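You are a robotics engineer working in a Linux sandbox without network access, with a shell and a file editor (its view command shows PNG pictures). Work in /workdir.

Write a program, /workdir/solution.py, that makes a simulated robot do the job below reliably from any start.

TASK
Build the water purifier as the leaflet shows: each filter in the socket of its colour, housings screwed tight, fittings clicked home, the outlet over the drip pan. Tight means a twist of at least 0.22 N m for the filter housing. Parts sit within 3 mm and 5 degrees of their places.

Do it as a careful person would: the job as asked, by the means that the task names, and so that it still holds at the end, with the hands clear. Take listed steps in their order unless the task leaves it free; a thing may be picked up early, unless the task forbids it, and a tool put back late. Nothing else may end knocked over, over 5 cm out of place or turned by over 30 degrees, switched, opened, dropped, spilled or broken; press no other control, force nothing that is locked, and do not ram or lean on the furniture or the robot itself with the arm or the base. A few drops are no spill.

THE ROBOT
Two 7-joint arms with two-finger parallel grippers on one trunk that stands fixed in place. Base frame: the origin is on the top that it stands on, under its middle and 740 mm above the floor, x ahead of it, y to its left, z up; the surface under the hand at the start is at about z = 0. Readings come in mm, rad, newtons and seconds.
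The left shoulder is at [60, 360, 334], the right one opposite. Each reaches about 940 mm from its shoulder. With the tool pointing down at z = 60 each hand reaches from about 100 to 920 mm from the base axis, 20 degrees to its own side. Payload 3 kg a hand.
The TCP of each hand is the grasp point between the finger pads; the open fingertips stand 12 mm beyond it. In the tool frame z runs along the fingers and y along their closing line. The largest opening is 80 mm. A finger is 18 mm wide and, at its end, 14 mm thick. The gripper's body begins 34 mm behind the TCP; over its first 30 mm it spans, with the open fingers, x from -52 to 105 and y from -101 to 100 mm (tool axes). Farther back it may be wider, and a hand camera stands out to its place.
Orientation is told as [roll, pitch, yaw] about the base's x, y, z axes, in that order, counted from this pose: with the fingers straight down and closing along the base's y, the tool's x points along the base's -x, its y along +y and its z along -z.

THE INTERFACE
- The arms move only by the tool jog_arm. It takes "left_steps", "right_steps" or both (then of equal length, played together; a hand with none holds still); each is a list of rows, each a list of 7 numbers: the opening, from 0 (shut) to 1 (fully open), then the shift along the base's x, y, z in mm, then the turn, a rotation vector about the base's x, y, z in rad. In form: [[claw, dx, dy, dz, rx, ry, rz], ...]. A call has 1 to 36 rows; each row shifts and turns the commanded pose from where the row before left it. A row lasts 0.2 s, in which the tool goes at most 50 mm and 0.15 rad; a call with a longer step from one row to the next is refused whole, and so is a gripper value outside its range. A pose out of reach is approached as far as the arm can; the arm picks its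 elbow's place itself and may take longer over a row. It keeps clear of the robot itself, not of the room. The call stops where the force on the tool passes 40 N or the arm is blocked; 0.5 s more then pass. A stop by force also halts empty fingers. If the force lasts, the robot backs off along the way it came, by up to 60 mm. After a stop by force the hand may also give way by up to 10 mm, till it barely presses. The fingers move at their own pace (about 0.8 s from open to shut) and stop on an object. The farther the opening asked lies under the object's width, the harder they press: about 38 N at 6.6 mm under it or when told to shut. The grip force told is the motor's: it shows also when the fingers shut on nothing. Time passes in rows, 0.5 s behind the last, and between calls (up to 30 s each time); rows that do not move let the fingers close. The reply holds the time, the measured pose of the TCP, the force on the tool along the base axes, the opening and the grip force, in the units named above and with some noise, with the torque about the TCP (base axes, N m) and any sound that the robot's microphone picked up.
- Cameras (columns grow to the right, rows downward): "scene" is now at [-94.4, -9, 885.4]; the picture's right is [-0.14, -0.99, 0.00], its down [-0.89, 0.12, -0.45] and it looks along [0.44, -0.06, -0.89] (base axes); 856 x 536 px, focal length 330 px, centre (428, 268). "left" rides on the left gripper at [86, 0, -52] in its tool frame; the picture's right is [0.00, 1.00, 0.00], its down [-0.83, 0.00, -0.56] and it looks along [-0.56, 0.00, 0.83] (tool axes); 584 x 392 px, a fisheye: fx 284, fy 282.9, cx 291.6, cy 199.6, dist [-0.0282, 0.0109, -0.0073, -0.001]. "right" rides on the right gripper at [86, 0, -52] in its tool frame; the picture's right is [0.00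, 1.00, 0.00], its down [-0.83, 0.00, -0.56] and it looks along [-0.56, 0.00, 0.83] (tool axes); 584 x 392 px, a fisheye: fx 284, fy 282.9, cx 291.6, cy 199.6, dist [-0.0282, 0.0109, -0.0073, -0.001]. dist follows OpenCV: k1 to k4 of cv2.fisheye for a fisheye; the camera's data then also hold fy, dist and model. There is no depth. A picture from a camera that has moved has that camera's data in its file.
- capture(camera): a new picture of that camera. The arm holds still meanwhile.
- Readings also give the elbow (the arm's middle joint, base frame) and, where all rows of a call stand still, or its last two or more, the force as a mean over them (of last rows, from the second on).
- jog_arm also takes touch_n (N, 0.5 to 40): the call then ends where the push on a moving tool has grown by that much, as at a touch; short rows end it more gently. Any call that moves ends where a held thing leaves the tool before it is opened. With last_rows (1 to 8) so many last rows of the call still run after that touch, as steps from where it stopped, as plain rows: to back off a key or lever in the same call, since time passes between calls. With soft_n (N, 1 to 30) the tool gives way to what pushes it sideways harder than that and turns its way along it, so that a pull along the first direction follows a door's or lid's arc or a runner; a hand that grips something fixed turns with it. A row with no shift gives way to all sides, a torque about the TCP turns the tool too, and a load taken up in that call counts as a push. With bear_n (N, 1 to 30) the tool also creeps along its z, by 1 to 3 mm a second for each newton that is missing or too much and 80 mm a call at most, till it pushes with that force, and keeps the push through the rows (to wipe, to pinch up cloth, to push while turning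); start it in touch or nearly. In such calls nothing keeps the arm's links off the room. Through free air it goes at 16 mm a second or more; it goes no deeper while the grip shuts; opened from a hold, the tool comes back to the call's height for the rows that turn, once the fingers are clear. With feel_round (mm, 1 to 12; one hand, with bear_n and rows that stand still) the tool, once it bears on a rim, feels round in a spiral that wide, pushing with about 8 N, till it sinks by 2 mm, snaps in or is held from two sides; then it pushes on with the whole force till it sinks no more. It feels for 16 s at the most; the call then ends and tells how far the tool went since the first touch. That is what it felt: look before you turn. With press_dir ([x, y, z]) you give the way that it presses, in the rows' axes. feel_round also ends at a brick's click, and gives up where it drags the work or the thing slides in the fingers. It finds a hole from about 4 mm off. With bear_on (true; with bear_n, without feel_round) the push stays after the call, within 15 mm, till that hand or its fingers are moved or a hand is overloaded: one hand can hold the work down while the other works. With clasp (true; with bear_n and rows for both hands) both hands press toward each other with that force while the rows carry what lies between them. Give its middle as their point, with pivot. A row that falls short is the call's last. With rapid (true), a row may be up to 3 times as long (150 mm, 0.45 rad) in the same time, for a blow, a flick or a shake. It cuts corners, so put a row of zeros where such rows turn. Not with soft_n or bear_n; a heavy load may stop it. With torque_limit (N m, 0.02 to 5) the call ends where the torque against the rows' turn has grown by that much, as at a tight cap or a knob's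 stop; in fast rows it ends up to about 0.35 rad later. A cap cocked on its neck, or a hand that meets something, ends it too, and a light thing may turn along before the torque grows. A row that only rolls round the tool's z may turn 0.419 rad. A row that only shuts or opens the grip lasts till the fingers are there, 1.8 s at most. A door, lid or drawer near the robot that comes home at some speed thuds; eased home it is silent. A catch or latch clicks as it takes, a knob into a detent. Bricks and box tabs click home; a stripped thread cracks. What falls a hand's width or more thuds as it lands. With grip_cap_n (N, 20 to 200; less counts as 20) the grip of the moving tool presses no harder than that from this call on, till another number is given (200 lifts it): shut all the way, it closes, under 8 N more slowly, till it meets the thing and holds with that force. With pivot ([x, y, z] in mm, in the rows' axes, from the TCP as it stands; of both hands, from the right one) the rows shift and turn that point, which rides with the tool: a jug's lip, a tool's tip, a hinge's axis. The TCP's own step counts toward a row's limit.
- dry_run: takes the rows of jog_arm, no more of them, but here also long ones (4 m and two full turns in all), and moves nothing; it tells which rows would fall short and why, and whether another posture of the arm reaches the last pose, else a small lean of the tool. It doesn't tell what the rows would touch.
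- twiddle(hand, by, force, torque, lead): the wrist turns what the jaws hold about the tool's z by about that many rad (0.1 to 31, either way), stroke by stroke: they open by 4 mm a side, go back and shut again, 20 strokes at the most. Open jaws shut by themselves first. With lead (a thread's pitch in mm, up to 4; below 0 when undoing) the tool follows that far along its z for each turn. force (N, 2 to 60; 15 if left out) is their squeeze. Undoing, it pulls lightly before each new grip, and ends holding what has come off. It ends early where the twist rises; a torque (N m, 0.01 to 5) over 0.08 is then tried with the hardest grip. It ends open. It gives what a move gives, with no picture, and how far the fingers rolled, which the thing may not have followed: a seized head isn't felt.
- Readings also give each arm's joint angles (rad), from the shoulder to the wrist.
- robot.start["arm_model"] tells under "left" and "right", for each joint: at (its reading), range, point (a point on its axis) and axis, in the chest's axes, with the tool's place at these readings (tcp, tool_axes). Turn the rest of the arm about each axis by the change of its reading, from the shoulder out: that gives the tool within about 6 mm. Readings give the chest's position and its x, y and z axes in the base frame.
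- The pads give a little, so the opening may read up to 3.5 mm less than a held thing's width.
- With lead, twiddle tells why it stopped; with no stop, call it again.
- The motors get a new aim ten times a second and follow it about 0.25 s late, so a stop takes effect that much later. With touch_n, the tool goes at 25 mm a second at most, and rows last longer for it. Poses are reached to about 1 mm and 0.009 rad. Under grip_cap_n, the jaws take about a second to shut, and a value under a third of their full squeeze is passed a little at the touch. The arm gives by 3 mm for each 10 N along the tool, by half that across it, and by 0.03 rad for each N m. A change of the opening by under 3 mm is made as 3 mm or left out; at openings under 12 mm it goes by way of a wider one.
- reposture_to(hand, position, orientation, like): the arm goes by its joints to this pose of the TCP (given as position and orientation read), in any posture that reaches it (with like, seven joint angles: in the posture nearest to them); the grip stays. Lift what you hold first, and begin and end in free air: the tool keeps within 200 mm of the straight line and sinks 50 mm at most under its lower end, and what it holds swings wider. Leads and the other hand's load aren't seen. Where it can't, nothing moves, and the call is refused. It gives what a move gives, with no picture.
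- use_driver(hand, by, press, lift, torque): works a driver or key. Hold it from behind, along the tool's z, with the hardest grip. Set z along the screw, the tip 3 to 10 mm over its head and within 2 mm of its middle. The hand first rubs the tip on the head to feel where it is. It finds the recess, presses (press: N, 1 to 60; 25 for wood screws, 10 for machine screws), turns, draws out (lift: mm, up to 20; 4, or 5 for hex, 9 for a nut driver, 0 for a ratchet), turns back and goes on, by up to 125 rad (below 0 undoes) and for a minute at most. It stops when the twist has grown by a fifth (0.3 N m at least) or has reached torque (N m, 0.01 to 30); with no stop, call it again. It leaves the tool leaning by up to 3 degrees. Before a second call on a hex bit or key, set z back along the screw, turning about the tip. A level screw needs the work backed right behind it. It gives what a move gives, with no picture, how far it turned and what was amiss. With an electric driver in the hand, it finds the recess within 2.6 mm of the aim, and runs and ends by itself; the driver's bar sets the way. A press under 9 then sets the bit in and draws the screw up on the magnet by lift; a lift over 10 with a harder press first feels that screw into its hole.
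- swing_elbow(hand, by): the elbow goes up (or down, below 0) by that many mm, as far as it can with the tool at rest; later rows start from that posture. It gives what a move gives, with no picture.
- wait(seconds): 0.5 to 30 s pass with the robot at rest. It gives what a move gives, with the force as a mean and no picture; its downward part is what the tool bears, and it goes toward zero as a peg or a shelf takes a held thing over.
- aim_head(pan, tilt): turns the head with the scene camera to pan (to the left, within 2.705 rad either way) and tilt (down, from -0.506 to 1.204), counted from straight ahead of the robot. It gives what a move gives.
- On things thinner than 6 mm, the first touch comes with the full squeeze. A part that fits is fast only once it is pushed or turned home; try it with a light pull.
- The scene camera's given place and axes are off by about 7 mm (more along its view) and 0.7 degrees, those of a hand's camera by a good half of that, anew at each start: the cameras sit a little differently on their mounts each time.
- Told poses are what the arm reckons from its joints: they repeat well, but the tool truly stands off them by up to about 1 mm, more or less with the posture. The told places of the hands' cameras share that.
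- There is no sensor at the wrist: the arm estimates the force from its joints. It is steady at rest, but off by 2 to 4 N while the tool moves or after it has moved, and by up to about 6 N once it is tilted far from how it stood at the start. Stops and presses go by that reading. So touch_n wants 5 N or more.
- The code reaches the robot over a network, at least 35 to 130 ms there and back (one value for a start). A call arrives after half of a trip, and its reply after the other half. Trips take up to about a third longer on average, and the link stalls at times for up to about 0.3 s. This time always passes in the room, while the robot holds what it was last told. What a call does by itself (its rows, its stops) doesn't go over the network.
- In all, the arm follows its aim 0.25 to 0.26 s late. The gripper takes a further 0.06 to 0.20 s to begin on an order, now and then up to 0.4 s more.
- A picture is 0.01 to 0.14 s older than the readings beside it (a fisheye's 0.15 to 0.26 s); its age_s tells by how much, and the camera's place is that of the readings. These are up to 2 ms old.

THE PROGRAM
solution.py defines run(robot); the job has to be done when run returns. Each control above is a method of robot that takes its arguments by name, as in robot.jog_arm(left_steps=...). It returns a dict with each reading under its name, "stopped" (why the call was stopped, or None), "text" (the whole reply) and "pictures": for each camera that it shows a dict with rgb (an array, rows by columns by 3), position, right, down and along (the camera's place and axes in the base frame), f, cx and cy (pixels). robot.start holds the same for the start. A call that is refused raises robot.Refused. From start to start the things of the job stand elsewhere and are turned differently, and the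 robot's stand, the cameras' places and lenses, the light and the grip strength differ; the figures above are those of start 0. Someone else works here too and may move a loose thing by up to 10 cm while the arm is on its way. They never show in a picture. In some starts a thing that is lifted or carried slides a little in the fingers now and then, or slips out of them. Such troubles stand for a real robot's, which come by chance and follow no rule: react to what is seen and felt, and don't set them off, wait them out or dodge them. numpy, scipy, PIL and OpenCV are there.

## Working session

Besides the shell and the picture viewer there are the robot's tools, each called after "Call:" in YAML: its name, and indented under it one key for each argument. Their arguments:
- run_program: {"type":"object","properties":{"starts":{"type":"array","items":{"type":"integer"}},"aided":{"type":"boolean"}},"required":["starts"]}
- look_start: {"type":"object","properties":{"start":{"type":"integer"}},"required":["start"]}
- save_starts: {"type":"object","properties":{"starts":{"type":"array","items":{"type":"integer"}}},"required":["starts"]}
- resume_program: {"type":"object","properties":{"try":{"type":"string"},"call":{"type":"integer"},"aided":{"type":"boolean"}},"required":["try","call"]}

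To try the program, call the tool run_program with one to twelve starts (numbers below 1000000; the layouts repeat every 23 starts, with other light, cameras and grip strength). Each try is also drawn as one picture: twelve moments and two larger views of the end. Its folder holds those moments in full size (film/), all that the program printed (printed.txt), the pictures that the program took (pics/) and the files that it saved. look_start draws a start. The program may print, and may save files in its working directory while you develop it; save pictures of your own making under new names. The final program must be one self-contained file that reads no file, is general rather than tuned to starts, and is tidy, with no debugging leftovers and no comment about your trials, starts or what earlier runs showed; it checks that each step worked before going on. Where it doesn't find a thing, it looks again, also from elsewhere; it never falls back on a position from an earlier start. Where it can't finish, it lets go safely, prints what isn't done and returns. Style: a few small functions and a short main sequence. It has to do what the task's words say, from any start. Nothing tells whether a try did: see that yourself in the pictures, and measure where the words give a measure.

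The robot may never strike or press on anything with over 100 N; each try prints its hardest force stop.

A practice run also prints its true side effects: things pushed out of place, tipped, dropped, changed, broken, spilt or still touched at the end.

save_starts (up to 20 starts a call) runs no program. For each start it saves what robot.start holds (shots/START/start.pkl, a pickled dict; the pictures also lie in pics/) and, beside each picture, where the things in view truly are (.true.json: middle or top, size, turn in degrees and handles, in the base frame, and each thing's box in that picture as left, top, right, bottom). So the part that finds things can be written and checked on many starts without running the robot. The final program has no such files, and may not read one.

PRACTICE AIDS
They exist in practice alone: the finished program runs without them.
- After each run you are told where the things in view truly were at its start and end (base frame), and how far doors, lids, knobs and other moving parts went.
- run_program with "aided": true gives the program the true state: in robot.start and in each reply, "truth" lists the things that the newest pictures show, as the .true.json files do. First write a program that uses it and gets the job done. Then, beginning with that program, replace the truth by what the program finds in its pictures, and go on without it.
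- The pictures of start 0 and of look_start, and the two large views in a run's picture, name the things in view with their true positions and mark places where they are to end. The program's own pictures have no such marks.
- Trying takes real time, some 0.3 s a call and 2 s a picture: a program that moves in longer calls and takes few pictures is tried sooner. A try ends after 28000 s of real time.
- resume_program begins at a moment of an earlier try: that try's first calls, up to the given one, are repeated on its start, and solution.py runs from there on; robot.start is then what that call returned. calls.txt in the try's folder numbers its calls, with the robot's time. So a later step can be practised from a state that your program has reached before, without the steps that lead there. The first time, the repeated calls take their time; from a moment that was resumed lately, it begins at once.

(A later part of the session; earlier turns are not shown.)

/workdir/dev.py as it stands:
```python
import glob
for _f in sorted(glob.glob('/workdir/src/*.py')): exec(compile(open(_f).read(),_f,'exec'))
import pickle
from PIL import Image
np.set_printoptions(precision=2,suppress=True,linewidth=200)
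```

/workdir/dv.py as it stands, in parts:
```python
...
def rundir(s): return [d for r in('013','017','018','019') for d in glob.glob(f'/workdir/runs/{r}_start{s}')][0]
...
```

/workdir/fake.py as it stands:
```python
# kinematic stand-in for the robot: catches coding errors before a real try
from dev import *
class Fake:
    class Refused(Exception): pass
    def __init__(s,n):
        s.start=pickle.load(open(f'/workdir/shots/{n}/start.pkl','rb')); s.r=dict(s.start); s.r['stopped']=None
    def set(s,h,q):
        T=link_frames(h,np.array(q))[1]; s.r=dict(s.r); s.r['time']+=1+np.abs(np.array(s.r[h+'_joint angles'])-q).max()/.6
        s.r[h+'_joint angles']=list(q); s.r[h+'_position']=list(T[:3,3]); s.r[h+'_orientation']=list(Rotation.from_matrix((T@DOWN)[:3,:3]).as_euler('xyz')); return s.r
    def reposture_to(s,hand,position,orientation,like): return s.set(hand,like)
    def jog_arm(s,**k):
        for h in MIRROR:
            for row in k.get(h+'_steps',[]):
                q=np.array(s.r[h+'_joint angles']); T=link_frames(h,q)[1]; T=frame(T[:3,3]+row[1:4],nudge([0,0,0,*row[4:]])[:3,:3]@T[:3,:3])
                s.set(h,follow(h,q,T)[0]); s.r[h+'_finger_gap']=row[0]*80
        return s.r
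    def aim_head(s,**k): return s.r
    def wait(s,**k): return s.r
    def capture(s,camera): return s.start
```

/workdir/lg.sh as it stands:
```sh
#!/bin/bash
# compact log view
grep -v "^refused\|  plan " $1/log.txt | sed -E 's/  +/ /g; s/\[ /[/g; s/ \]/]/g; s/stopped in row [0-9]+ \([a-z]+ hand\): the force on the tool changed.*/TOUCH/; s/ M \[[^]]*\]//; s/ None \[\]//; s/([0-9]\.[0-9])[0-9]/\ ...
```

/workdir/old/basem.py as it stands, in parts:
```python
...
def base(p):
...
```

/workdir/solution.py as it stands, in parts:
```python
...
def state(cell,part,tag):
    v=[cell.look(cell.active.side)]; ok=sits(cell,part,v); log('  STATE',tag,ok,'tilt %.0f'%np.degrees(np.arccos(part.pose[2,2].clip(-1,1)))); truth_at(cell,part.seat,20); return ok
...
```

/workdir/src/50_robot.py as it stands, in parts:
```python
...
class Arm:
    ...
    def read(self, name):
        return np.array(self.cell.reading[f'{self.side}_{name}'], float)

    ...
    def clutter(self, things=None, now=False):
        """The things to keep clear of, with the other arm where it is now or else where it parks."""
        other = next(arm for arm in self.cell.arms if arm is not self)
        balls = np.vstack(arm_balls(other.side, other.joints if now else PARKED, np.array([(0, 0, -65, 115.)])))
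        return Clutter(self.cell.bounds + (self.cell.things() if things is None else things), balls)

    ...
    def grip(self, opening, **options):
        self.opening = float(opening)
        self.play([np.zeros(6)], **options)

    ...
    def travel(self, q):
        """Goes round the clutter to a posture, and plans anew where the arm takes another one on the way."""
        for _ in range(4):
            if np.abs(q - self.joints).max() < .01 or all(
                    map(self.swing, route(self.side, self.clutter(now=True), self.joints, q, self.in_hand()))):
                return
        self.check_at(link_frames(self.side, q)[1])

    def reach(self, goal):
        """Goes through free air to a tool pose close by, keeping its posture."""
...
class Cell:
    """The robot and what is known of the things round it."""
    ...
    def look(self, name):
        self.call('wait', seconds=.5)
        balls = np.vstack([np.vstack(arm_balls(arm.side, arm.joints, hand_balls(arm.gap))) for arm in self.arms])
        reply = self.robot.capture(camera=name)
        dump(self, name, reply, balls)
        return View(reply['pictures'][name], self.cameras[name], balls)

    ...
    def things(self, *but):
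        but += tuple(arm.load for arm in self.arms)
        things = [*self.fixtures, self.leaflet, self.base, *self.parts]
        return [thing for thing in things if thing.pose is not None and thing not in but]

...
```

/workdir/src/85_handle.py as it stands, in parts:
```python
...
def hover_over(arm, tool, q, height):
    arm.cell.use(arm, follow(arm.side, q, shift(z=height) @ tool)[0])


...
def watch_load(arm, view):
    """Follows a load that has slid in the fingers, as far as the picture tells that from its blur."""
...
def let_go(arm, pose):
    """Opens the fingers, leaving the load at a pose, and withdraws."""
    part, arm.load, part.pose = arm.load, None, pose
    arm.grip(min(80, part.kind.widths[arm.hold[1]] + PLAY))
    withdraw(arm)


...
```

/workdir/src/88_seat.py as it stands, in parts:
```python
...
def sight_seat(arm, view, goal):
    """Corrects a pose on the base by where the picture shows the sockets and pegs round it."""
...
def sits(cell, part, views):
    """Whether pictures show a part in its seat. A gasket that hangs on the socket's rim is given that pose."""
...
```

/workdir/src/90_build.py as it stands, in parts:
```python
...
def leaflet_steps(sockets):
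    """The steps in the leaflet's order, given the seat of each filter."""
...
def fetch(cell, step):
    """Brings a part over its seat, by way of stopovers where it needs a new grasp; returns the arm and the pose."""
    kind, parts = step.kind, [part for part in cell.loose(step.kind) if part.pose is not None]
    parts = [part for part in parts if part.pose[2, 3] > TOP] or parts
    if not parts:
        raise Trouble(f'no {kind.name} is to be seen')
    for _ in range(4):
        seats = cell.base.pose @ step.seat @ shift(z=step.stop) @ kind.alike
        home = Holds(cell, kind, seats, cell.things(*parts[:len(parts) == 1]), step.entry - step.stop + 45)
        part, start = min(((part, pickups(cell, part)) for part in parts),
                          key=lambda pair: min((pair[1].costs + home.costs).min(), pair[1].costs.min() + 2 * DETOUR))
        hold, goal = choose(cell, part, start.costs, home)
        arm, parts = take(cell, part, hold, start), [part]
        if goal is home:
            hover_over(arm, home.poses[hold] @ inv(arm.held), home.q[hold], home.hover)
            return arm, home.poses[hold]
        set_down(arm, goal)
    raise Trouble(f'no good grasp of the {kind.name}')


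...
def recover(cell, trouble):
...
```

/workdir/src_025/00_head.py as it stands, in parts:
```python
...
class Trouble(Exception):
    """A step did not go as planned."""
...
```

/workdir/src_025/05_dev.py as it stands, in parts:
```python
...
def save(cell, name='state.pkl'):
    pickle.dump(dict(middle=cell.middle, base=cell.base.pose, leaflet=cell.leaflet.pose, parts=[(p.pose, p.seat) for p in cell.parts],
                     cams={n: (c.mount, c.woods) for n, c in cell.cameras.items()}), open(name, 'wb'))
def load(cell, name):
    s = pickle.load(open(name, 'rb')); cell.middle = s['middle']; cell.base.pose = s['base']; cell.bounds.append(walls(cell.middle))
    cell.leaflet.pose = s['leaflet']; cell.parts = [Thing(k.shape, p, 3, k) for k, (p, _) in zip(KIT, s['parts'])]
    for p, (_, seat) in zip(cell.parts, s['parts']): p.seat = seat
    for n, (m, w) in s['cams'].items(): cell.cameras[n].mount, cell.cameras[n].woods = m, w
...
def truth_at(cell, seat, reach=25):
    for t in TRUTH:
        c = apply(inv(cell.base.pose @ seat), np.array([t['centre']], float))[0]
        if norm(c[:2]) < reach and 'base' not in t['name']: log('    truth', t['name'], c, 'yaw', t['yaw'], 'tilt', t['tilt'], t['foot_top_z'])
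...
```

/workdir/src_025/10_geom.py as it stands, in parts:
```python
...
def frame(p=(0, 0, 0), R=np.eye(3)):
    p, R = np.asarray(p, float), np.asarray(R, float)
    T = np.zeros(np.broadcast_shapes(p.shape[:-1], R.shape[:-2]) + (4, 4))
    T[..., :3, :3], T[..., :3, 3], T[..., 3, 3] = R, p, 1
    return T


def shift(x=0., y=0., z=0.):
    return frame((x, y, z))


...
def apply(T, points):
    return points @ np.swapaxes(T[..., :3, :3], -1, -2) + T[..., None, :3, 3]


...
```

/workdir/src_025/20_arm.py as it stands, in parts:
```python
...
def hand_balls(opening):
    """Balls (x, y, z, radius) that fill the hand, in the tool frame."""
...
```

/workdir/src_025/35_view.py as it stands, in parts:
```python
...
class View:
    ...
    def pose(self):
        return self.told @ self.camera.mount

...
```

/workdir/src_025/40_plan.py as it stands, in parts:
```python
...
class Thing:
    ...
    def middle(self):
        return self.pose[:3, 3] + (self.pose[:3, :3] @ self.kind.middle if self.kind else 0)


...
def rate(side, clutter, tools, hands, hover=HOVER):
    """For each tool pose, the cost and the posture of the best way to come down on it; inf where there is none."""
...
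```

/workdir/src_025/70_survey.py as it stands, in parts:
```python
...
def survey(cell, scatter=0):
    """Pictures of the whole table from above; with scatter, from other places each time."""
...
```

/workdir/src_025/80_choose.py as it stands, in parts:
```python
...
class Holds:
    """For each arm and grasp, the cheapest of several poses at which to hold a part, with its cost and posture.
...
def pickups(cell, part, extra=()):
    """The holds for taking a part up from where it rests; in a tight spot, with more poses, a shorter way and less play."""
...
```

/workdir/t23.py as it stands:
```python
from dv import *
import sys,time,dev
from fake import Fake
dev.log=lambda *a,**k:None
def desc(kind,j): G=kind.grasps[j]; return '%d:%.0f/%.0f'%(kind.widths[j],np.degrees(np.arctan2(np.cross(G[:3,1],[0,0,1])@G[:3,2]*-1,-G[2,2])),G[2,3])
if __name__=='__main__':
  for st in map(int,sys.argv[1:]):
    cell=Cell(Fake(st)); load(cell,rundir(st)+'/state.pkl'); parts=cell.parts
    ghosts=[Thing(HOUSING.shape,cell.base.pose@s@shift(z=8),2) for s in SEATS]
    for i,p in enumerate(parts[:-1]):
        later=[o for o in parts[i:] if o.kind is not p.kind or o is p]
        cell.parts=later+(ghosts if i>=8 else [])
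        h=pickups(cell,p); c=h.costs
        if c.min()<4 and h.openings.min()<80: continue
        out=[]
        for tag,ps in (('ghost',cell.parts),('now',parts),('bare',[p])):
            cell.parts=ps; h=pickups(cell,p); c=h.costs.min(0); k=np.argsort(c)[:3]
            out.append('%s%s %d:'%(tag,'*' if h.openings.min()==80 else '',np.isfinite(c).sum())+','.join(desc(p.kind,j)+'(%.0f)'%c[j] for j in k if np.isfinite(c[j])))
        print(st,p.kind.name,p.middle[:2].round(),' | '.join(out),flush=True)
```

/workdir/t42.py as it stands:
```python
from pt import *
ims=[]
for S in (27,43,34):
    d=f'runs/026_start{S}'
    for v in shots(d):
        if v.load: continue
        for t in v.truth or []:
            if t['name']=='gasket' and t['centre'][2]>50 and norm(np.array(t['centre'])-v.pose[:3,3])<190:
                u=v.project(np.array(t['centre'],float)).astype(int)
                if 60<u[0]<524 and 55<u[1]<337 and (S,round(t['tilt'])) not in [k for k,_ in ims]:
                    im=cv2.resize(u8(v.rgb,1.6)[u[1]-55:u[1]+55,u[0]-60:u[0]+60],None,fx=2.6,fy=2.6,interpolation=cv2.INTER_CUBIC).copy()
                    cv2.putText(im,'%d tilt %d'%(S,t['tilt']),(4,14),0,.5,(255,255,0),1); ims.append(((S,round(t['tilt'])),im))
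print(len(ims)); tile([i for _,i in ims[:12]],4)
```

View /workdir/v/a.png

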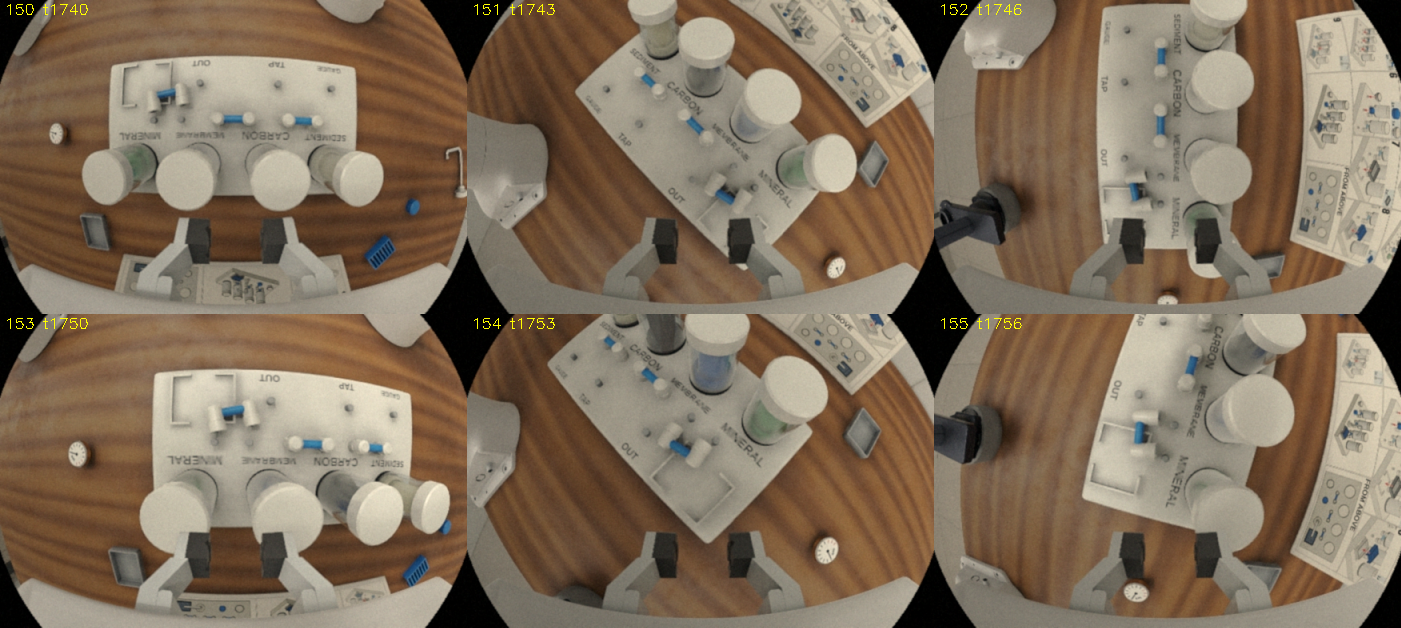

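```bash
cd /workdir; sed -i "s/u=v.project(np.array(t\['centre'\],float)).astype(int)/u=v.project(np.array([t['centre']],float))[0].astype(int)/" t42.py; python t42.py; for s in 5 34 29 39 27 43; do ./lg.sh runs/026_start$s 150 | grep ' hook t\|STATE hook' | awk '{k++; if(k%5==3||k%5==4) {sub(/ hook t[0-9]+/,""); sub(/gap [0-9.]+/,""); printf "%s |",$0} if(k%5==0) print $3,$5}'; done
```

```text
13
 [-2.2 -0.9 -0.2 0.0 0.5 -0.5] F [-5.9 -0.2 0.1]  | [-2.4 -0.7 1.4 -0.5 -2.6 -0.2] F [-4. -0.7 0.3]  TOUCH |True 0
 [-2.0 -0.5 -0.2 0.1 0.3 -0.4] F [-5.4 1.7 1.1]  | [-1.6 -0.5 3.6 -0.4 -7.5 -0.1] F [0. 1.7 2.7]  TOUCH |True 0
 [-1.6 -0.0 -0.8 0.1 0.3 0.0] F [-3. -2.5 -1.7]  | [-0.6 -0.0 4.2 -0.0 -10.1 0.0] F [-1.4 -1.6 -1.3]  TOUCH |True 0
 [-0.8 0.1 -0.2 -0.1 0.1 -0.0] F [-3.4 2.1 1.8]  | [0.5 0.2 0.7 -0.1 -0.0 0.1] F [-2. 3.1 1.8]  |False 17
 [-0.5 -0.1 -0.1 -0.3 0.0 0.1] F [1. -0.6 -0.3]  | [-0.3 -0.2 5.6 -0.1 -13.6 -0.0] F [-1.4 1.1 -0.4]  TOUCH |True 0
 [-2.0 -0.9 0.1 -0.1 0.3 -0.0] F [-3.8 5.3 -0.3]  | [0.4 -0.1 3.1 -0.1 -6.1 -0.0] F [-1.2 0. -0.4]  TOUCH |False 31
 [-1.9 0.2 -0.7 0.2 -0.0 -0.2] F [-3.5 0.2 -0.7]  | [-0.5 -0.6 0.5 0.1 0.1 -0.0] F [-5.4 2.2 0.3]  |False 14
 [1.1 0.4 -0.0 0.0 -0.2 -0.1] F [0.5 4.5 0.]  | [1.1 0.1 5.6 0.2 11.1 0.1] F [-0.7 2.2 -0.6]  TOUCH |True 0
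 [-3.2 0.5 -0.7 -0.1 0.2 0.3] F [-5.4 -3.2 2.1]  | [-2.9 0.9 2.4 -0.0 -9.4 0.7] F [-0.3 0.2 0.1]  TOUCH |True 0
 [-1.7 -0.1 -0.6 0.1 0.3 -0.2] F [-5.5 3.3 1.2]  | [-1.0 -1.1 -0.1 -0.1 -0.1 -0.1] F [-6.2 4.6 1.8]  |True 0
 [-1.9 0.1 0.6 -0.2 0.2 -0.2] F [-4.7 3.9 0.2]  | [1.9 1.0 2.9 -0.1 -3.2 0.1] F [1.4 -0.8 2.6]  TOUCH |False 33
 [-0.4 0.0 0.2 -0.5 -0.0 -0.1] F [-1.4 -1.4 0.]  | [-0.2 -0.1 0.3 0.2 0.3 0.2] F [-2.2 -0.4 0.7]  |True 0
 [-0.0 -0.4 0.0 -0.2 -0.0 -0.2] F [0.2 0.3 -1.1]  | [0.0 0.4 0.5 0.2 0. -0.1] F [-1.7 0.3 -0.6]  |False 18
 [-1.5 0.2 -0.1 -0.2 0. 0.3] F [-1.8 2.3 -0.3]  | [-0.4 0.4 0.0 -0.0 -0.2 -0.0] F [-2.1 3. -0.7]  |True 0
 [2.4 -0.6 0.0 0. -0.1 0.3] F [0.7 -6.1 -0.5]  | [1.9 -0.6 4.7 0.1 10.6 0.1] F [1.3 0. 0.9]  TOUCH |True 0
 [-1.8 0.3 -0.1 0.3 0.0 0.5] F [-3.7 2. -2.9]  | [-0.7 0.2 2.6 0.2 -3.8 -0.1] F [-0.9 2.6 -1.1]  TOUCH |True 0
 [-1.9 1.0 -0.9 0.2 0.2 0.0] F [-3.9 2.6 -2.4]  | [-1.5 0.6 0.3 0.3 -0.9 0.2] F [-1.7 0.3 1.1]  TOUCH |True 0
 [-0.4 -0.2 -0.5 0.0 0.3 -0.2] F [1.1 -0.5 0.5]  | [-0.6 -0.1 6.0 -0.5 -14.3 0.0] F [1.1 1. -0.1]  TOUCH |True 0
 [-1.6 0.3 -0.4 0.3 0.0 0.2] F [0.3 2.2 -2.2]  None ['stops so far: 1, the hardest at 40 N'] | [-1.1 0.4 3.0 0.4 -7.2 0.1] F [0. -1.2 0.4]  TOUCH |False 11
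 [2.1 0.1 0.7 -0.2 -0.2 -0.1] F [3.6 6. -1.6]  None ['stops so far: 1, the hardest at 40 N'] | [1.5 0.6 6.2 0.0 9.4 -0.2] F [0.4 0.2 1.4]  TOUCH |False 15
 [-2.7 0.4 -0.0 -0.2 0.3 -0.2] F [-5.9 2.8 1.5]  | [-1.9 0.0 4.3 -0.2 -6.7 -0.2] F [1.5 0.7 1.]  TOUCH |False 22
 [-0.8 -0.3 -0.4 -0.2 -0.0 0.0] F [-3.2 3.9 0.8]  | [-0.3 0.0 1.8 -0.2 -2.8 -0.0] F [-0.4 3.4 0.2]  TOUCH |False 13
 [-0.8 -0.0 0.0 0.1 0.0 -0.0] F [-3.3 -3.4 1.]  | [-0.5 0.1 0.8 0.1 -0.6 -0.1] F [-1.7 -2.6 0.7]  TOUCH |False 5
 [-1.0 -0.5 0.6 0.0 0.3 0.0] F [-2.8 0. -0.5]  | [1.3 0.3 1.0 -0.5 -0.4 0.4] F [-0.6 -2.5 2.9]  |False 26
```

View /workdir/v/a.png

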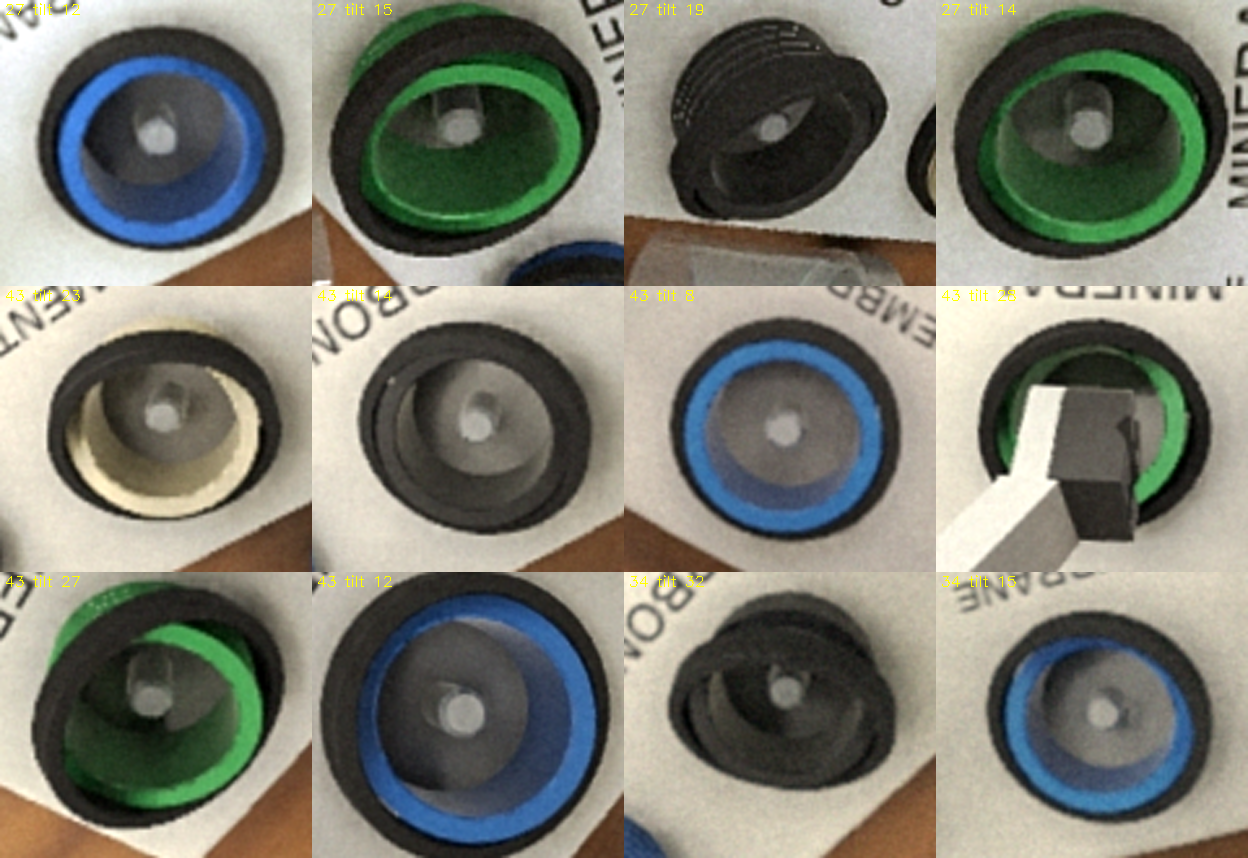

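```bash
cd /workdir; cat dv.py | head -60; cat t21.py | head -70
```

```text
from dev import *
import dev,os
def views(d,sel=None,cams=None):
    cams=cams or {n:Camera() for n in('left','right','scene')}; V=[]
    for f in sorted(glob.glob(d+'/p[0-9]*.pkl'))[sel or slice(None)]:
        r=pickle.load(open(f,'rb')); v=View(r['reply']['pictures'][r['name']],cams[r['name']],r['balls']); v.r=r; v.name=r['name']; v.truth=r['reply'].get('truth'); V.append(v)
    return V
def u8(a,g=1.4): return np.clip(a*g,0,255).astype(np.uint8)
def tile(ims,cols,out='/workdir/v/a.png'):
    h=max(i.shape[0] for i in ims); w=max(i.shape[1] for i in ims)
    ims=[np.pad(i,((0,h-i.shape[0]),(0,w-i.shape[1]),(0,0))) for i in ims]
    while len(ims)%cols: ims.append(ims[0]*0)
    Image.fromarray(np.vstack([np.hstack(ims[i:i+cols]) for i in range(0,len(ims),cols)])).save(out)
def truths(V):
    out=[]
    for v in V:
        for t in v.truth or []:
            if not any(t['name']==o['name'] and norm(np.subtract(t['centre'],o['centre']))<5 for o in out): out.append(t)
    return out
def overlay(view,things,size=(400,300),others=(),pad=14,whole=False):
    S=[Sight(view,t,[o for o in others if o is not t]) for t in things]
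    uv=np.vstack([view.project(apply(s.thing.pose,s.edges[:,:3])) for s in S])
    if not len(uv): return np.zeros((size[1],size[0],3),np.uint8)
    lo=np.maximum(uv.min(0)-pad,0).astype(int); hi=(uv.max(0)+pad).astype(int)
    if whole: lo=np.zeros(2,int); hi=np.array(view.open.shape[::-1])
    im=u8(view.rgb[lo[1]:hi[1],lo[0]:hi[0]]); s=min(size[0]/im.shape[1],size[1]/im.shape[0])
    im=cv2.resize(im,None,fx=s,fy=s,interpolation=cv2.INTER_CUBIC)
    for p in (uv-lo+.5)*s-.5: cv2.circle(im,(int(p[0]*16),int(p[1]*16)),9,(255,0,255),-1,cv2.LINE_AA,4)
    return im[::-1,::-1].copy()
def mid(d): return np.array([float(x) for x in [l for l in open(d+'/printed.txt') if l.startswith('table')][0].split('[')[1].split(']')[0].split()])
def p6(T): return np.r_[T[:3,3],np.degrees(rotvec(T))]
import json
def rundir(s): return [d for r in('013','017','018','019') for d in glob.glob(f'/workdir/runs/{r}_start{s}')][0]
def shot_truth(s):
    out=[]
    for f in glob.glob(f'/workdir/shots/{s}/pics/*.true.json'):
        d=json.load(open(f))
        for t in (d if isinstance(d,list) else d['things']):
            if not any(norm(np.subtract(t['centre'],o['centre']))<5 for o in out): out.append(t)
    return out
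def loadrun(d):
    s=pickle.load(open(d+'/state.pkl','rb')); cams={n:Camera() for n in('left','right','scene')}
    for n,(m,w) in s['cams'].items(): cams[n].mount,cams[n].woods=m,w
    return views(d,slice(1,19),cams),s
def sheet(d,sel,cols=3,size=(438,294),out='/workdir/v/a.png'):
    V=[v for i,v in enumerate(views(d),1) if i in sel]
    tile([cv2.resize(u8(v.rgb,1.25)[::-1,::-1] if v.name!='scene' else u8(v.rgb,1.25),size,interpolation=cv2.INTER_AREA) for v in V],cols,out)
# offline rehearsal with a kinematic stand-in: vision and contact stubbed out
from t23 import *
import fake
class F2(Fake):
    def __init__(s,n): super().__init__(n); s.r['text']=''; s.cell=None; s.calls=0
    def jog_arm(s,**k):
        r=super().jog_arm(**k); s.calls+=1
        for a in s.cell.arms:
            if s.r[a.side+'_finger_gap']==0: s.r[a.side+'_finger_gap']=s.width
        s.r['text']='heard: snap'; s.r['stopped']=None; return s.r
    def twiddle(s,**k): return dict(s.r,text='fingers rolled: 15.5',stopped='twist')
out=[]
def take2(cell,part,hold,start):
    cell.robot.width=part.kind.widths[hold[1]]
    out.append(' %s:%s%s%s%s(%.0f)'%(part.kind.name.split()[-1][:3],'RL'[hold[0]],desc(part.kind,hold[1]) if start.costs[hold]>3 or start.hover<90 else '','*'*int(start.openings.min()==80),'_'*(start.hover<90),start.costs[hold])); return _take(cell,part,hold,start)
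_take=dev.take; dev.take=take2
dev.sight_part=lambda *a:np.eye(4); dev.check_neighbours=dev.watch_load=dev.confirm=dev.say=dev.note=dev.save=dev.search=lambda *a:None
dev.sight_seat=lambda arm,view,goal:goal; dev.refind_base=lambda *a:None; Cell.look=lambda *a:None
dev.log=lambda *a,**k: out.append(' ['+str(a[1])+']') if a[0] in('!!','  walled in') else None
for st in map(int,sys.argv[1:]):
    r=F2(st); cell=r.cell=Cell(r); load(cell,rundir(st)+'/state.pkl'); t0=time.time(); out.clear()
    for a in cell.arms: cell.reading=r.set(a.side,PARKED)
    o=cell.parts[-1]
    if o.pose[2,2]<.5:
        rest=OUTLET.rests[1 if o.pose[2,1]>0 else 2]; R=o.pose[:3,:3]@rest[:3,:3].T; o.pose=frame(o.pose[:3,3]*(1,1,0),rot(2,np.arctan2(R[1,0],R[0,0])))@rest
    try:
        for step in leaflet_steps(SEATS): carry_out(cell,step)
    except Trouble as e: out.append(' FAILED '+step.name)
    print(st,'%.0fs'%(time.time()-t0),''.join(out),flush=True)
```

```bash
cd /workdir; cat > t43.py <<'E'
from t23 import *
import fake
lean=np.degrees(np.arccos(-GASKET.grasps[:,2,2])).round()
for st in range(23):
    r=Fake(st); cell=Cell(r); load(cell,rundir(st)+'/state.pkl')
    for a in cell.arms: cell.reading=r.set(a.side,PARKED)
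    homes=[Holds(cell,GASKET,cell.base.pose@s@shift(z=20.5)@ALL_ROUND,cell.things(),46).costs for s in SEATS]
    o=[]
    for p in cell.parts[:4]:
        c=pickups(cell,p).costs
        o.append('%.1f/%.1f'%(c[:,lean==0].min(),c.min()))
    print(st,'pick',o,'home',['%.1f/%.1f'%(c[:,lean==0].min(),c.min()) for c in homes],flush=True)
E
python t43.py
```

```text
0 pick ['6.3/1.2', '1.0/0.5', '7.0/0.8', '1.1/0.6'] home ['0.2/0.2', '0.2/0.2', '0.2/0.2', '0.3/0.3']
1 pick ['1.1/0.6', '1.1/0.5', 'inf/3.4', '10.1/2.6'] home ['0.2/0.2', '0.3/0.2', '0.3/0.2', '0.4/0.3']
2 pick ['3.4/0.7', '1.0/0.5', '0.9/0.4', '1.0/0.4'] home ['0.2/0.2', '0.2/0.2', '0.2/0.2', '0.2/0.2']
3 pick ['0.9/0.4', '9.7/1.4', '1.0/0.5', '1.1/0.5'] home ['0.2/0.2', '0.2/0.2', '0.2/0.2', '0.3/0.3']
4 pick ['1.1/0.5', '1.2/0.6', '1.1/0.5', 'inf/0.8'] home ['0.4/0.4', '0.3/0.3', '0.2/0.2', '0.2/0.2']
5 pick ['inf/3.7', '1.1/0.6', '1.9/0.7', '1.0/0.4'] home ['0.5/0.4', '0.3/0.3', '0.2/0.2', '0.2/0.2']
6 pick ['0.9/0.5', '1.1/0.5', '1.0/0.5', 'inf/1.0'] home ['0.2/0.2', '0.2/0.2', '0.2/0.2', '0.2/0.2']
7 pick ['2.9/0.7', 'inf/2.3', '1.1/0.5', '3.5/0.8'] home ['0.5/0.4', '0.3/0.3', '0.2/0.2', '0.2/0.2']
8 pick ['3.1/0.7', '1.4/0.7', '2.5/0.9', '4.2/0.9'] home ['0.2/0.2', '0.2/0.2', '0.2/0.2', '0.2/0.2']
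9 pick ['inf/1.6', 'inf/2.2', '1.0/0.5', '1.0/0.5'] home ['0.2/0.2', '0.2/0.2', '0.2/0.2', '0.2/0.2']
10 pick ['2.9/0.8', '0.9/0.4', '0.9/0.5', '1.0/0.6'] home ['0.2/0.2', '0.2/0.2', '0.2/0.2', '0.2/0.2']
11 pick ['1.6/0.7', '1.2/0.6', '1.2/0.6', 'inf/0.8'] home ['0.3/0.3', '0.2/0.2', '0.2/0.2', '0.2/0.2']
12 pick ['inf/2.5', '0.9/0.5', '0.9/0.4', '0.9/0.4'] home ['0.4/0.4', '0.3/0.3', '0.2/0.2', '0.2/0.2']
13 pick ['inf/3.7', '0.9/0.4', '1.1/0.5', '1.7/0.7'] home ['0.5/0.4', '0.3/0.3', '0.2/0.2', '0.2/0.2']
14 pick ['5.8/1.0', '2.9/0.8', '1.5/0.6', '2.1/0.7'] home ['0.2/0.2', '0.2/0.2', '0.2/0.2', '0.2/0.2']
15 pick ['1.4/0.6', '1.0/0.5', '1.8/0.7', '3.0/0.8'] home ['0.4/0.4', '0.3/0.3', '0.2/0.2', '0.2/0.2']
16 pick ['inf/2.0', '0.9/0.4', '2.6/0.7', 'inf/0.8'] home ['0.2/0.2', '0.2/0.2', '0.2/0.2', '0.2/0.2']
17 pick ['8.4/1.2', '1.1/0.5', '0.9/0.4', 'inf/1.0'] home ['0.3/0.2', '0.3/0.2', '0.3/0.2', '0.3/0.2']
18 pick ['1.0/0.5', '6.7/1.1', 'inf/1.0', '0.9/0.4'] home ['0.2/0.2', '0.2/0.2', '0.2/0.2', '0.2/0.2']
19 pick ['1.0/0.5', '1.4/0.6', '3.0/0.9', 'inf/1.2'] home ['0.3/0.3', '0.2/0.2', '0.2/0.2', '0.2/0.2']
20 pick ['inf/3.4', '0.9/0.5', '2.6/0.7', '1.9/0.7'] home ['0.2/0.2', '0.2/0.2', '0.2/0.2', '0.2/0.2']
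21 pick ['2.3/0.8', '1.0/0.5', '0.9/0.4', '1.7/0.6'] home ['0.5/0.4', '0.3/0.3', '0.2/0.2', '0.2/0.2']
22 pick ['1.8/0.7', 'inf/inf', '0.9/0.4', '3.7/0.8'] home ['0.7/0.3', '0.3/0.3', '0.2/0.2', '0.2/0.2']
```

```bash
cd /workdir; python - <<'E'
def sub(f,a,b):
    s=open(f).read(); assert s.count(a)==1,(f,a,s.count(a)); open(f,'w').write(s.replace(a,b))
sub('src/90_build.py','''        part, start = min(''','''        if kind is GASKET:
            home.costs[:, kind.grasps[:, 2, 2] > -.99] = np.inf
        part, start = min(''')
E
cat > xp.py <<'E'
import dev
from dev import *
rng=np.random.default_rng()
def resume(robot,run='025'):
    S=os.getcwd().split('start')[-1]
    cell=Cell(robot); load(cell,f'/workdir/runs/{run}_start{S}/survey.pkl')
    for arm in cell.arms:
        x,y,z=arm.tool[:3,3]; arm.jog(shift(min(0,560-x),0,max(0,450-z))@arm.tool,step=40)
    for arm in cell.arms: arm.travel(PARKED)
    return cell
def over(cell,tools,opening,things,hover=45):
    rated=[rate(a.side,a.clutter(things),tools,hand_balls(opening),hover) for a in cell.arms]
    s=np.argmin([c.min()+.5*(a is not cell.active) for a,(c,_) in zip(cell.arms,rated)]); arm,(c,q)=cell.arms[s],rated[s]; k=c.argmin()
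    if np.isinf(c[k]): raise Trouble('no way')
    arm.grip(opening); hover_over(arm,tools[k],q[k],hover); return arm,tools[k],k
def state(cell,part,tag):
    v=[cell.look(cell.active.side)]; ok=sits(cell,part,v); log('  STATE',tag,ok,'tilt %.0f'%np.degrees(np.arccos(part.pose[2,2].clip(-1,1)))); truth_at(cell,part.seat,20); return ok
def ring_in_tool(arm):
    t=min((t for t in TRUTH if t['name']=='gasket'),key=lambda t:norm(t['centre']-arm.tool[:3,3]))
    return apply(inv(arm.tool),np.array([t['centre']],float))[0].round(1),t['tilt']
E
cat > solution.py <<'E'
import sys; sys.path.insert(0,'/workdir')
from xp import *
def settle_at(arm,goal):
    arm.jog(goal); arm.jog(goal)
def place2(cell,step,squeeze):
    GASKET.squeeze=squeeze
    arm,goal=fetch(cell,step); held=arm.held.copy(); part=arm.load
    arm.reach(shift(z=10)@goal@inv(held))
    TAG[:]=['above']; view=cell.look(arm.side); log('  INHAND',squeeze,arm.gap,*ring_in_tool(arm),'pick',apply(held,GASKET.middle[None])[0].round(1))
    watch_load(arm,view); arm.held=held
    goal=sight_seat(arm,view,goal); tool=goal@inv(held)
    es=[(0,0),(1.5,0),(-1.5,0),(0,1.5),(0,-1.5),(2.5,0),(0,2.5),(0,-2.5),(-2.5,0)]
    for e in [es[0]]+[es[k] for k in rng.choice(range(1,9),2,replace=False)]+[es[0]]:
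        T=tool@shift(*e)
        settle_at(arm,shift(z=5)@T); before=p6(inv(tool)@arm.tool)[:2]
        stop=arm.jog(shift(z=-10)@arm.tool,step=1.5,touch_n=6)
        TAG[:]=['down',str(e)]; cell.look(arm.side)
        log('  TRY',e,before.round(1),p6(inv(tool)@arm.tool)[:3].round(1),'F',(inv(tool)[:3,:3]@arm.read('force')).round(1),bool(stop),*ring_in_tool(arm))
        if e!=(0,0) or es: 
            pass
        last=e
        arm.jog(shift(z=8)@arm.tool)
    settle_at(arm,shift(z=5)@tool); arm.jog(shift(z=-10)@arm.tool,step=1.5,touch_n=6)
    step.part,part.seat=part,step.seat; let_go(arm,cell.base.pose@step.seat); TAG[:]=['after']
def poke(cell,part):
    seat=cell.base.pose@part.seat; n=part.pose[:3,2]
    F=frame(seat[:3,3],rot(2,np.arctan2(-n[1],-n[0])))
    tools=F@shift(20+9,0,22+12+20)@HALF_TURN@DOWN
    arm,tool,k=over(cell,tools,0,cell.things(part),20)
    arm.go(shift(z=-5)@tool,touch_n=8)
    arm.jog(shift(z=-21)@tool,step=2,touch_n=6); log('    at',p6(inv(F)@arm.tool)[:3])
    arm.jog(shift(z=60)@arm.tool); arm.grip(20)
def run(robot):
    cell=resume(robot); steps=leaflet_steps(SEATS)[:4]
    for k,st in enumerate(steps):
        for _ in range(3):
            try:
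                log('STEP',st.name); place2(cell,st,(20,200)[k%2])
                if not state(cell,st.part,'placed') and st.part.pose[2,2]<.998:
                    poke(cell,st.part); state(cell,st.part,'poked')
                break
            except Trouble as t:
                log('!!',t); recover(cell,t)
    save(cell)
    for arm in cell.arms: arm.travel(PARKED)
E
python -c "import solution"
```

```text
(no output)
```

Call:
run_program:
  starts: [34,29,27,43]
  aided: true

```text
start 34: the program crashed; ended at 233 s after 184 calls; force stops 2, the hardest at 42 N; side effects: none; picture: runs/027_start34/film.png
truly, at the start (base frame, mm): purifier base middle [335.0, 150.0, 31.0], turned -90.0 degrees; gasket middle [153.0, 244.0, 4.0], turned 131.0 degrees; sediment filter middle [498.0, -34.0, 48.0], turned 88.0 degrees; gasket middle [174.0, -84.0, 4.0], turned -17.0 degrees; carbon filter middle [522.0, 299.0, 48.0], turned -50.0 degrees; gasket middle [362.0, 589.0, 4.0], turned -40.0 degrees; membrane filter middle [416.0, 472.0, 48.0], turned 49.0 degrees; gasket middle [121.0, -176.0, 4.0], turned 122.0 degrees; mineral filter middle [210.0, -283.0, 48.0], turned -100.0 degrees; drip pan middle [527.0, -113.0, 9.0], turned 1.0 degrees; drip grid middle [583.0, 461.0, 10.0], turned 134.0 degrees; filter housing middle [263.0, 451.0, 29.0], turned 14.0 degrees; filter housing middle [418.0, -102.0, 29.0], turned 85.0 degrees; filter housing middle [239.0, 545.0, 29.0], turned -1.0 degrees; filter housing middle [473.0, -232.0, 29.0], turned 117.0 degrees; pressure gauge middle [336.0, -174.0, 13.0], turned 34.0 degrees
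truly, at the end (base frame, mm): purifier base middle [335.0, 150.0, 31.0], turned -90.0 degrees; gasket middle [172.0, 159.0, 4.0], turned 130.0 degrees; sediment filter middle [498.0, -34.0, 48.0], turned 88.0 degrees; gasket middle [387.0, 285.0, 44.0], turned -2.0 degrees; carbon filter middle [522.0, 299.0, 48.0], turned -50.0 degrees; gasket middle [387.0, 196.0, 44.0], turned -102.0 degrees; membrane filter middle [416.0, 472.0, 48.0], turned 49.0 degrees; gasket middle [387.0, 105.0, 44.0], turned 138.0 degrees; mineral filter middle [210.0, -283.0, 48.0], turned -100.0 degrees; drip pan middle [527.0, -113.0, 9.0], turned 1.0 degrees; drip grid middle [583.0, 461.0, 10.0], turned 134.0 degrees; filter housing middle [263.0, 451.0, 29.0], turned 14.0 degrees; filter housing middle [418.0, -102.0, 29.0], turned 85.0 degrees; filter housing middle [239.0, 545.0, 29.0], turned -1.0 degrees; filter housing middle [473.0, -232.0, 29.0], turned 117.0 degrees; pressure gauge middle [336.0, -174.0, 13.0], turned 34.0 degrees
Traceback (most recent call last):
  File "solution.py", line 38, in run
    log('STEP',st.name); place2(cell,st,(20,200)[k%2])
                         ~~~~~~^^^^^^^^^^^^^^^^^^^^^^^
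  File "solution.py", line 7, in place2
    arm,goal=fetch(cell,step); held=arm.held.copy(); part=arm.load
             ~~~~~^^^^^^^^^^^
  File "/workdir/src/90_build.py", line 49, in fetch
    arm, parts = take(cell, part, hold, start), [part]
                 ~~~~^^^^^^^^^^^^^^^^^^^^^^^^^
  File "/workdir/src/85_handle.py", line 45, in take
    raise Trouble(f'the fingers did not close on the {kind.name}')
dev.Trouble: the fingers did not close on the gasket

During handling of the above exception, another exception occurred:

Traceback (most recent call last):
  File "solution.py", line 43, in run
    log('!!',t); recover(cell,t)
                 ~~~~~~~^^^^^^^^
  File "/workdir/src/90_build.py", line 119, in recover
    search(cell, spot)
    ~~~~~~^^^^^^^^^^^^
  File "/workdir/src/75_search.py", line 31, in search
    views = look_at(cell, spot) if reach < 200 else survey(cell, 60)
            ~~~~~~~^^^^^^^^^^^^
  File "/workdir/src/75_search.py", line 11, in look_at
    return [view for view in (look_from(cell, group) for group in tools) if view]
                             ^^^^^^^^^^^^^^^^^^^^^^^^^^^^^^^^^^^^^^^^^^^
  File "/workdir/src/75_search.py", line 11, in <genexpr>
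    return [view for view in (look_from(cell, group) for group in tools) if view]
                              ~~~~~~~~~^^^^^^^^^^^^^
  File "/workdir/src/70_survey.py", line 38, in look_from
    cell.use(arm, q)
    ~~~~~~~~^^^^^^^^
  File "/workdir/src/50_robot.py", line 142, in use
    other.travel(PARKED)
    ~~~~~~~~~~~~^^^^^^^^
  File "/workdir/src/50_robot.py", line 96, in travel
    self.check_at(link_frames(self.side, q)[1])
    ~~~~~~~~~~~~~^^^^^^^^^^^^^^^^^^^^^^^^^^^^^^
  File "/workdir/src/50_robot.py", line 55, in check_at
    raise Trouble(f'the {self.side} hand did not get to its place')
dev.Trouble: the right hand did not get to its place

start 29: the program ran to its end; ended at 243 s after 208 calls; force stops 0; side effects: none; picture: runs/027_start29/film.png
truly, at the start (base frame, mm): purifier base middle [345.0, -21.0, 31.0], turned -90.0 degrees; gasket middle [377.0, 234.0, 4.0], turned -77.0 degrees; sediment filter middle [211.0, -330.0, 48.0], turned -86.0 degrees; gasket middle [125.0, -9.0, 4.0], turned -47.0 degrees; carbon filter middle [280.0, 307.0, 48.0], turned 18.0 degrees; gasket middle [468.0, 383.0, 4.0], turned -127.0 degrees; membrane filter middle [498.0, 12.0, 48.0], turned 101.0 degrees; gasket middle [307.0, -320.0, 4.0], turned 39.0 degrees; mineral filter middle [495.0, -61.0, 48.0], turned 86.0 degrees; drip pan middle [587.0, -338.0, 9.0], turned 83.0 degrees; drip grid middle [517.0, 289.0, 10.0], turned -17.0 degrees; filter housing middle [361.0, 398.0, 29.0], turned 121.0 degrees; filter housing middle [452.0, -267.0, 29.0], turned 171.0 degrees; filter housing middle [180.0, 474.0, 29.0], turned -46.0 degrees; filter housing middle [387.0, -432.0, 29.0], turned 111.0 degrees; pressure gauge middle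 [69.0, -184.0, 13.0], turned -3.0 degrees
truly, at the end (base frame, mm): purifier base middle [345.0, -21.0, 31.0], turned -90.0 degrees; gasket middle [398.0, 114.0, 44.0], turned -73.0 degrees; sediment filter middle [211.0, -330.0, 48.0], turned -86.0 degrees; gasket middle [395.0, -157.0, 44.0], turned -71.0 degrees; carbon filter middle [280.0, 307.0, 48.0], turned 18.0 degrees; gasket middle [397.0, 24.0, 44.0], turned -158.0 degrees; membrane filter middle [498.0, 12.0, 48.0], turned 101.0 degrees; gasket middle [397.0, -67.0, 44.0], turned 140.0 degrees; mineral filter middle [495.0, -61.0, 48.0], turned 86.0 degrees; drip pan middle [587.0, -338.0, 9.0], turned 83.0 degrees; drip grid middle [517.0, 289.0, 10.0], turned -17.0 degrees; filter housing middle [361.0, 398.0, 29.0], turned 121.0 degrees; filter housing middle [452.0, -267.0, 29.0], turned 171.0 degrees; filter housing middle [387.0, -432.0, 29.0], turned 111.0 degrees; pressure gauge middle [69.0, -184.0, 13.0], turned -3.0 degrees; flow knob middle [496.0, 214.0, 10.0], turned 92.0 degrees

start 27: the program ran to its end; ended at 258 s after 210 calls; force stops 1, the hardest at 40 N; side effects: none; picture: runs/027_start27/film.png
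truly, at the start (base frame, mm): purifier base middle [330.0, 246.0, 31.0], turned -89.0 degrees; gasket middle [246.0, 776.0, 4.0], turned 65.0 degrees; sediment filter middle [459.0, -132.0, 48.0], turned -170.0 degrees; gasket middle [151.0, 244.0, 4.0], turned 134.0 degrees; carbon filter middle [383.0, 491.0, 48.0], turned 166.0 degrees; gasket middle [338.0, 635.0, 4.0], turned -111.0 degrees; membrane filter middle [451.0, 548.0, 48.0], turned -141.0 degrees; gasket middle [274.0, -36.0, 4.0], turned -178.0 degrees; mineral filter middle [419.0, -188.0, 48.0], turned 94.0 degrees; drip pan middle [505.0, 39.0, 9.0], turned 168.0 degrees; drip grid middle [509.0, 261.0, 10.0], turned 131.0 degrees; filter housing middle [528.0, 491.0, 29.0], turned -93.0 degrees; filter housing middle [502.0, 154.0, 29.0], turned 159.0 degrees; filter housing middle [479.0, 356.0, 29.0], turned -92.0 degrees; filter housing middle [567.0, -154.0, 29.0], turned -57.0 degrees; pressure gauge middle [145.0, 59.0, 13.0], turned -162.0 degrees
truly, at the end (base frame, mm): purifier base middle [329.0, 246.0, 31.0], turned -89.0 degrees; gasket middle [381.0, 292.0, 44.0], turned 67.0 degrees; sediment filter middle [459.0, -132.0, 48.0], turned -170.0 degrees; gasket middle [384.0, 112.0, 44.0], turned 161.0 degrees; carbon filter middle [383.0, 491.0, 48.0], turned 166.0 degrees; gasket middle [383.0, 202.0, 44.0], turned 171.0 degrees; membrane filter middle [451.0, 548.0, 48.0], turned -141.0 degrees; gasket middle [380.0, 381.0, 44.0], turned -87.0 degrees; mineral filter middle [419.0, -188.0, 48.0], turned 94.0 degrees; drip pan middle [505.0, 39.0, 9.0], turned 168.0 degrees; drip grid middle [509.0, 261.0, 10.0], turned 131.0 degrees; filter housing middle [528.0, 491.0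, 29.0], turned -93.0 degrees; filter housing middle [502.0, 154.0, 29.0], turned 159.0 degrees; filter housing middle [479.0, 356.0, 29.0], turned -92.0 degrees; filter housing middle [567.0, -154.0, 29.0], turned -57.0 degrees; pressure gauge middle [145.0, 59.0, 13.0], turned -162.0 degrees

start 43: the program ran to its end; ended at 365 s after 279 calls; force stops 0; side effects: none; picture: runs/027_start43/film.png
truly, at the start (base frame, mm): purifier base middle [345.0, 17.0, 31.0], turned -90.0 degrees; sediment filter middle [598.0, -260.0, 48.0], turned 86.0 degrees; gasket middle [150.0, -28.0, 4.0], turned -133.0 degrees; carbon filter middle [340.0, 282.0, 48.0], turned 91.0 degrees; gasket middle [120.0, 69.0, 4.0], turned 155.0 degrees; membrane filter middle [373.0, 525.0, 48.0], turned 139.0 degrees; gasket middle [373.0, -262.0, 4.0], turned 89.0 degrees; mineral filter middle [129.0, -212.0, 48.0], turned -89.0 degrees; drip pan middle [256.0, -232.0, 9.0], turned 25.0 degrees; drip grid middle [513.0, 256.0, 10.0], turned 26.0 degrees; filter housing middle [252.0, 311.0, 29.0], turned 95.0 degrees; filter housing middle [327.0, -354.0, 29.0], turned -8.0 degrees; filter housing middle [401.0, 439.0, 29.0], turned -22.0 degrees; filter housing middle [218.0, -376.0, 29.0], turned 87.0 degrees; pressure gauge middle [432.0, -460.0, 13.0], turned 88.0 degrees; flow knob middle [492.0, 164.0, 10.0], turned -9.0 degrees
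truly, at the end (base frame, mm): purifier base middle [345.0, 17.0, 31.0], turned -90.0 degrees; gasket middle [397.0, -119.0, 44.0], turned 141.0 degrees; sediment filter middle [598.0, -260.0, 48.0], turned 86.0 degrees; gasket middle [396.0, 62.0, 44.0], turned -15.0 degrees; carbon filter middle [340.0, 282.0, 48.0], turned 91.0 degrees; gasket middle [397.0, -27.0, 59.0], turned 5.0 degrees; membrane filter middle [373.0, 525.0, 48.0], turned 139.0 degrees; gasket middle [397.0, 152.0, 44.0], turned 89.0 degrees; mineral filter middle [129.0, -212.0, 48.0], turned -89.0 degrees; drip pan middle [256.0, -232.0, 9.0], turned 25.0 degrees; drip grid middle [513.0, 256.0, 10.0], turned 26.0 degrees; filter housing middle [252.0, 311.0, 29.0], turned 95.0 degrees; filter housing middle [327.0, -354.0, 29.0], turned -8.0 degrees; filter housing middle [401.0, 439.0, 29.0], turned -22.0 degrees; filter housing middle [218.0, -376.0, 29.0], turned 87.0 degrees; pressure gauge middle [432.0, -460.0, 13.0], turned 88.0 degrees
```

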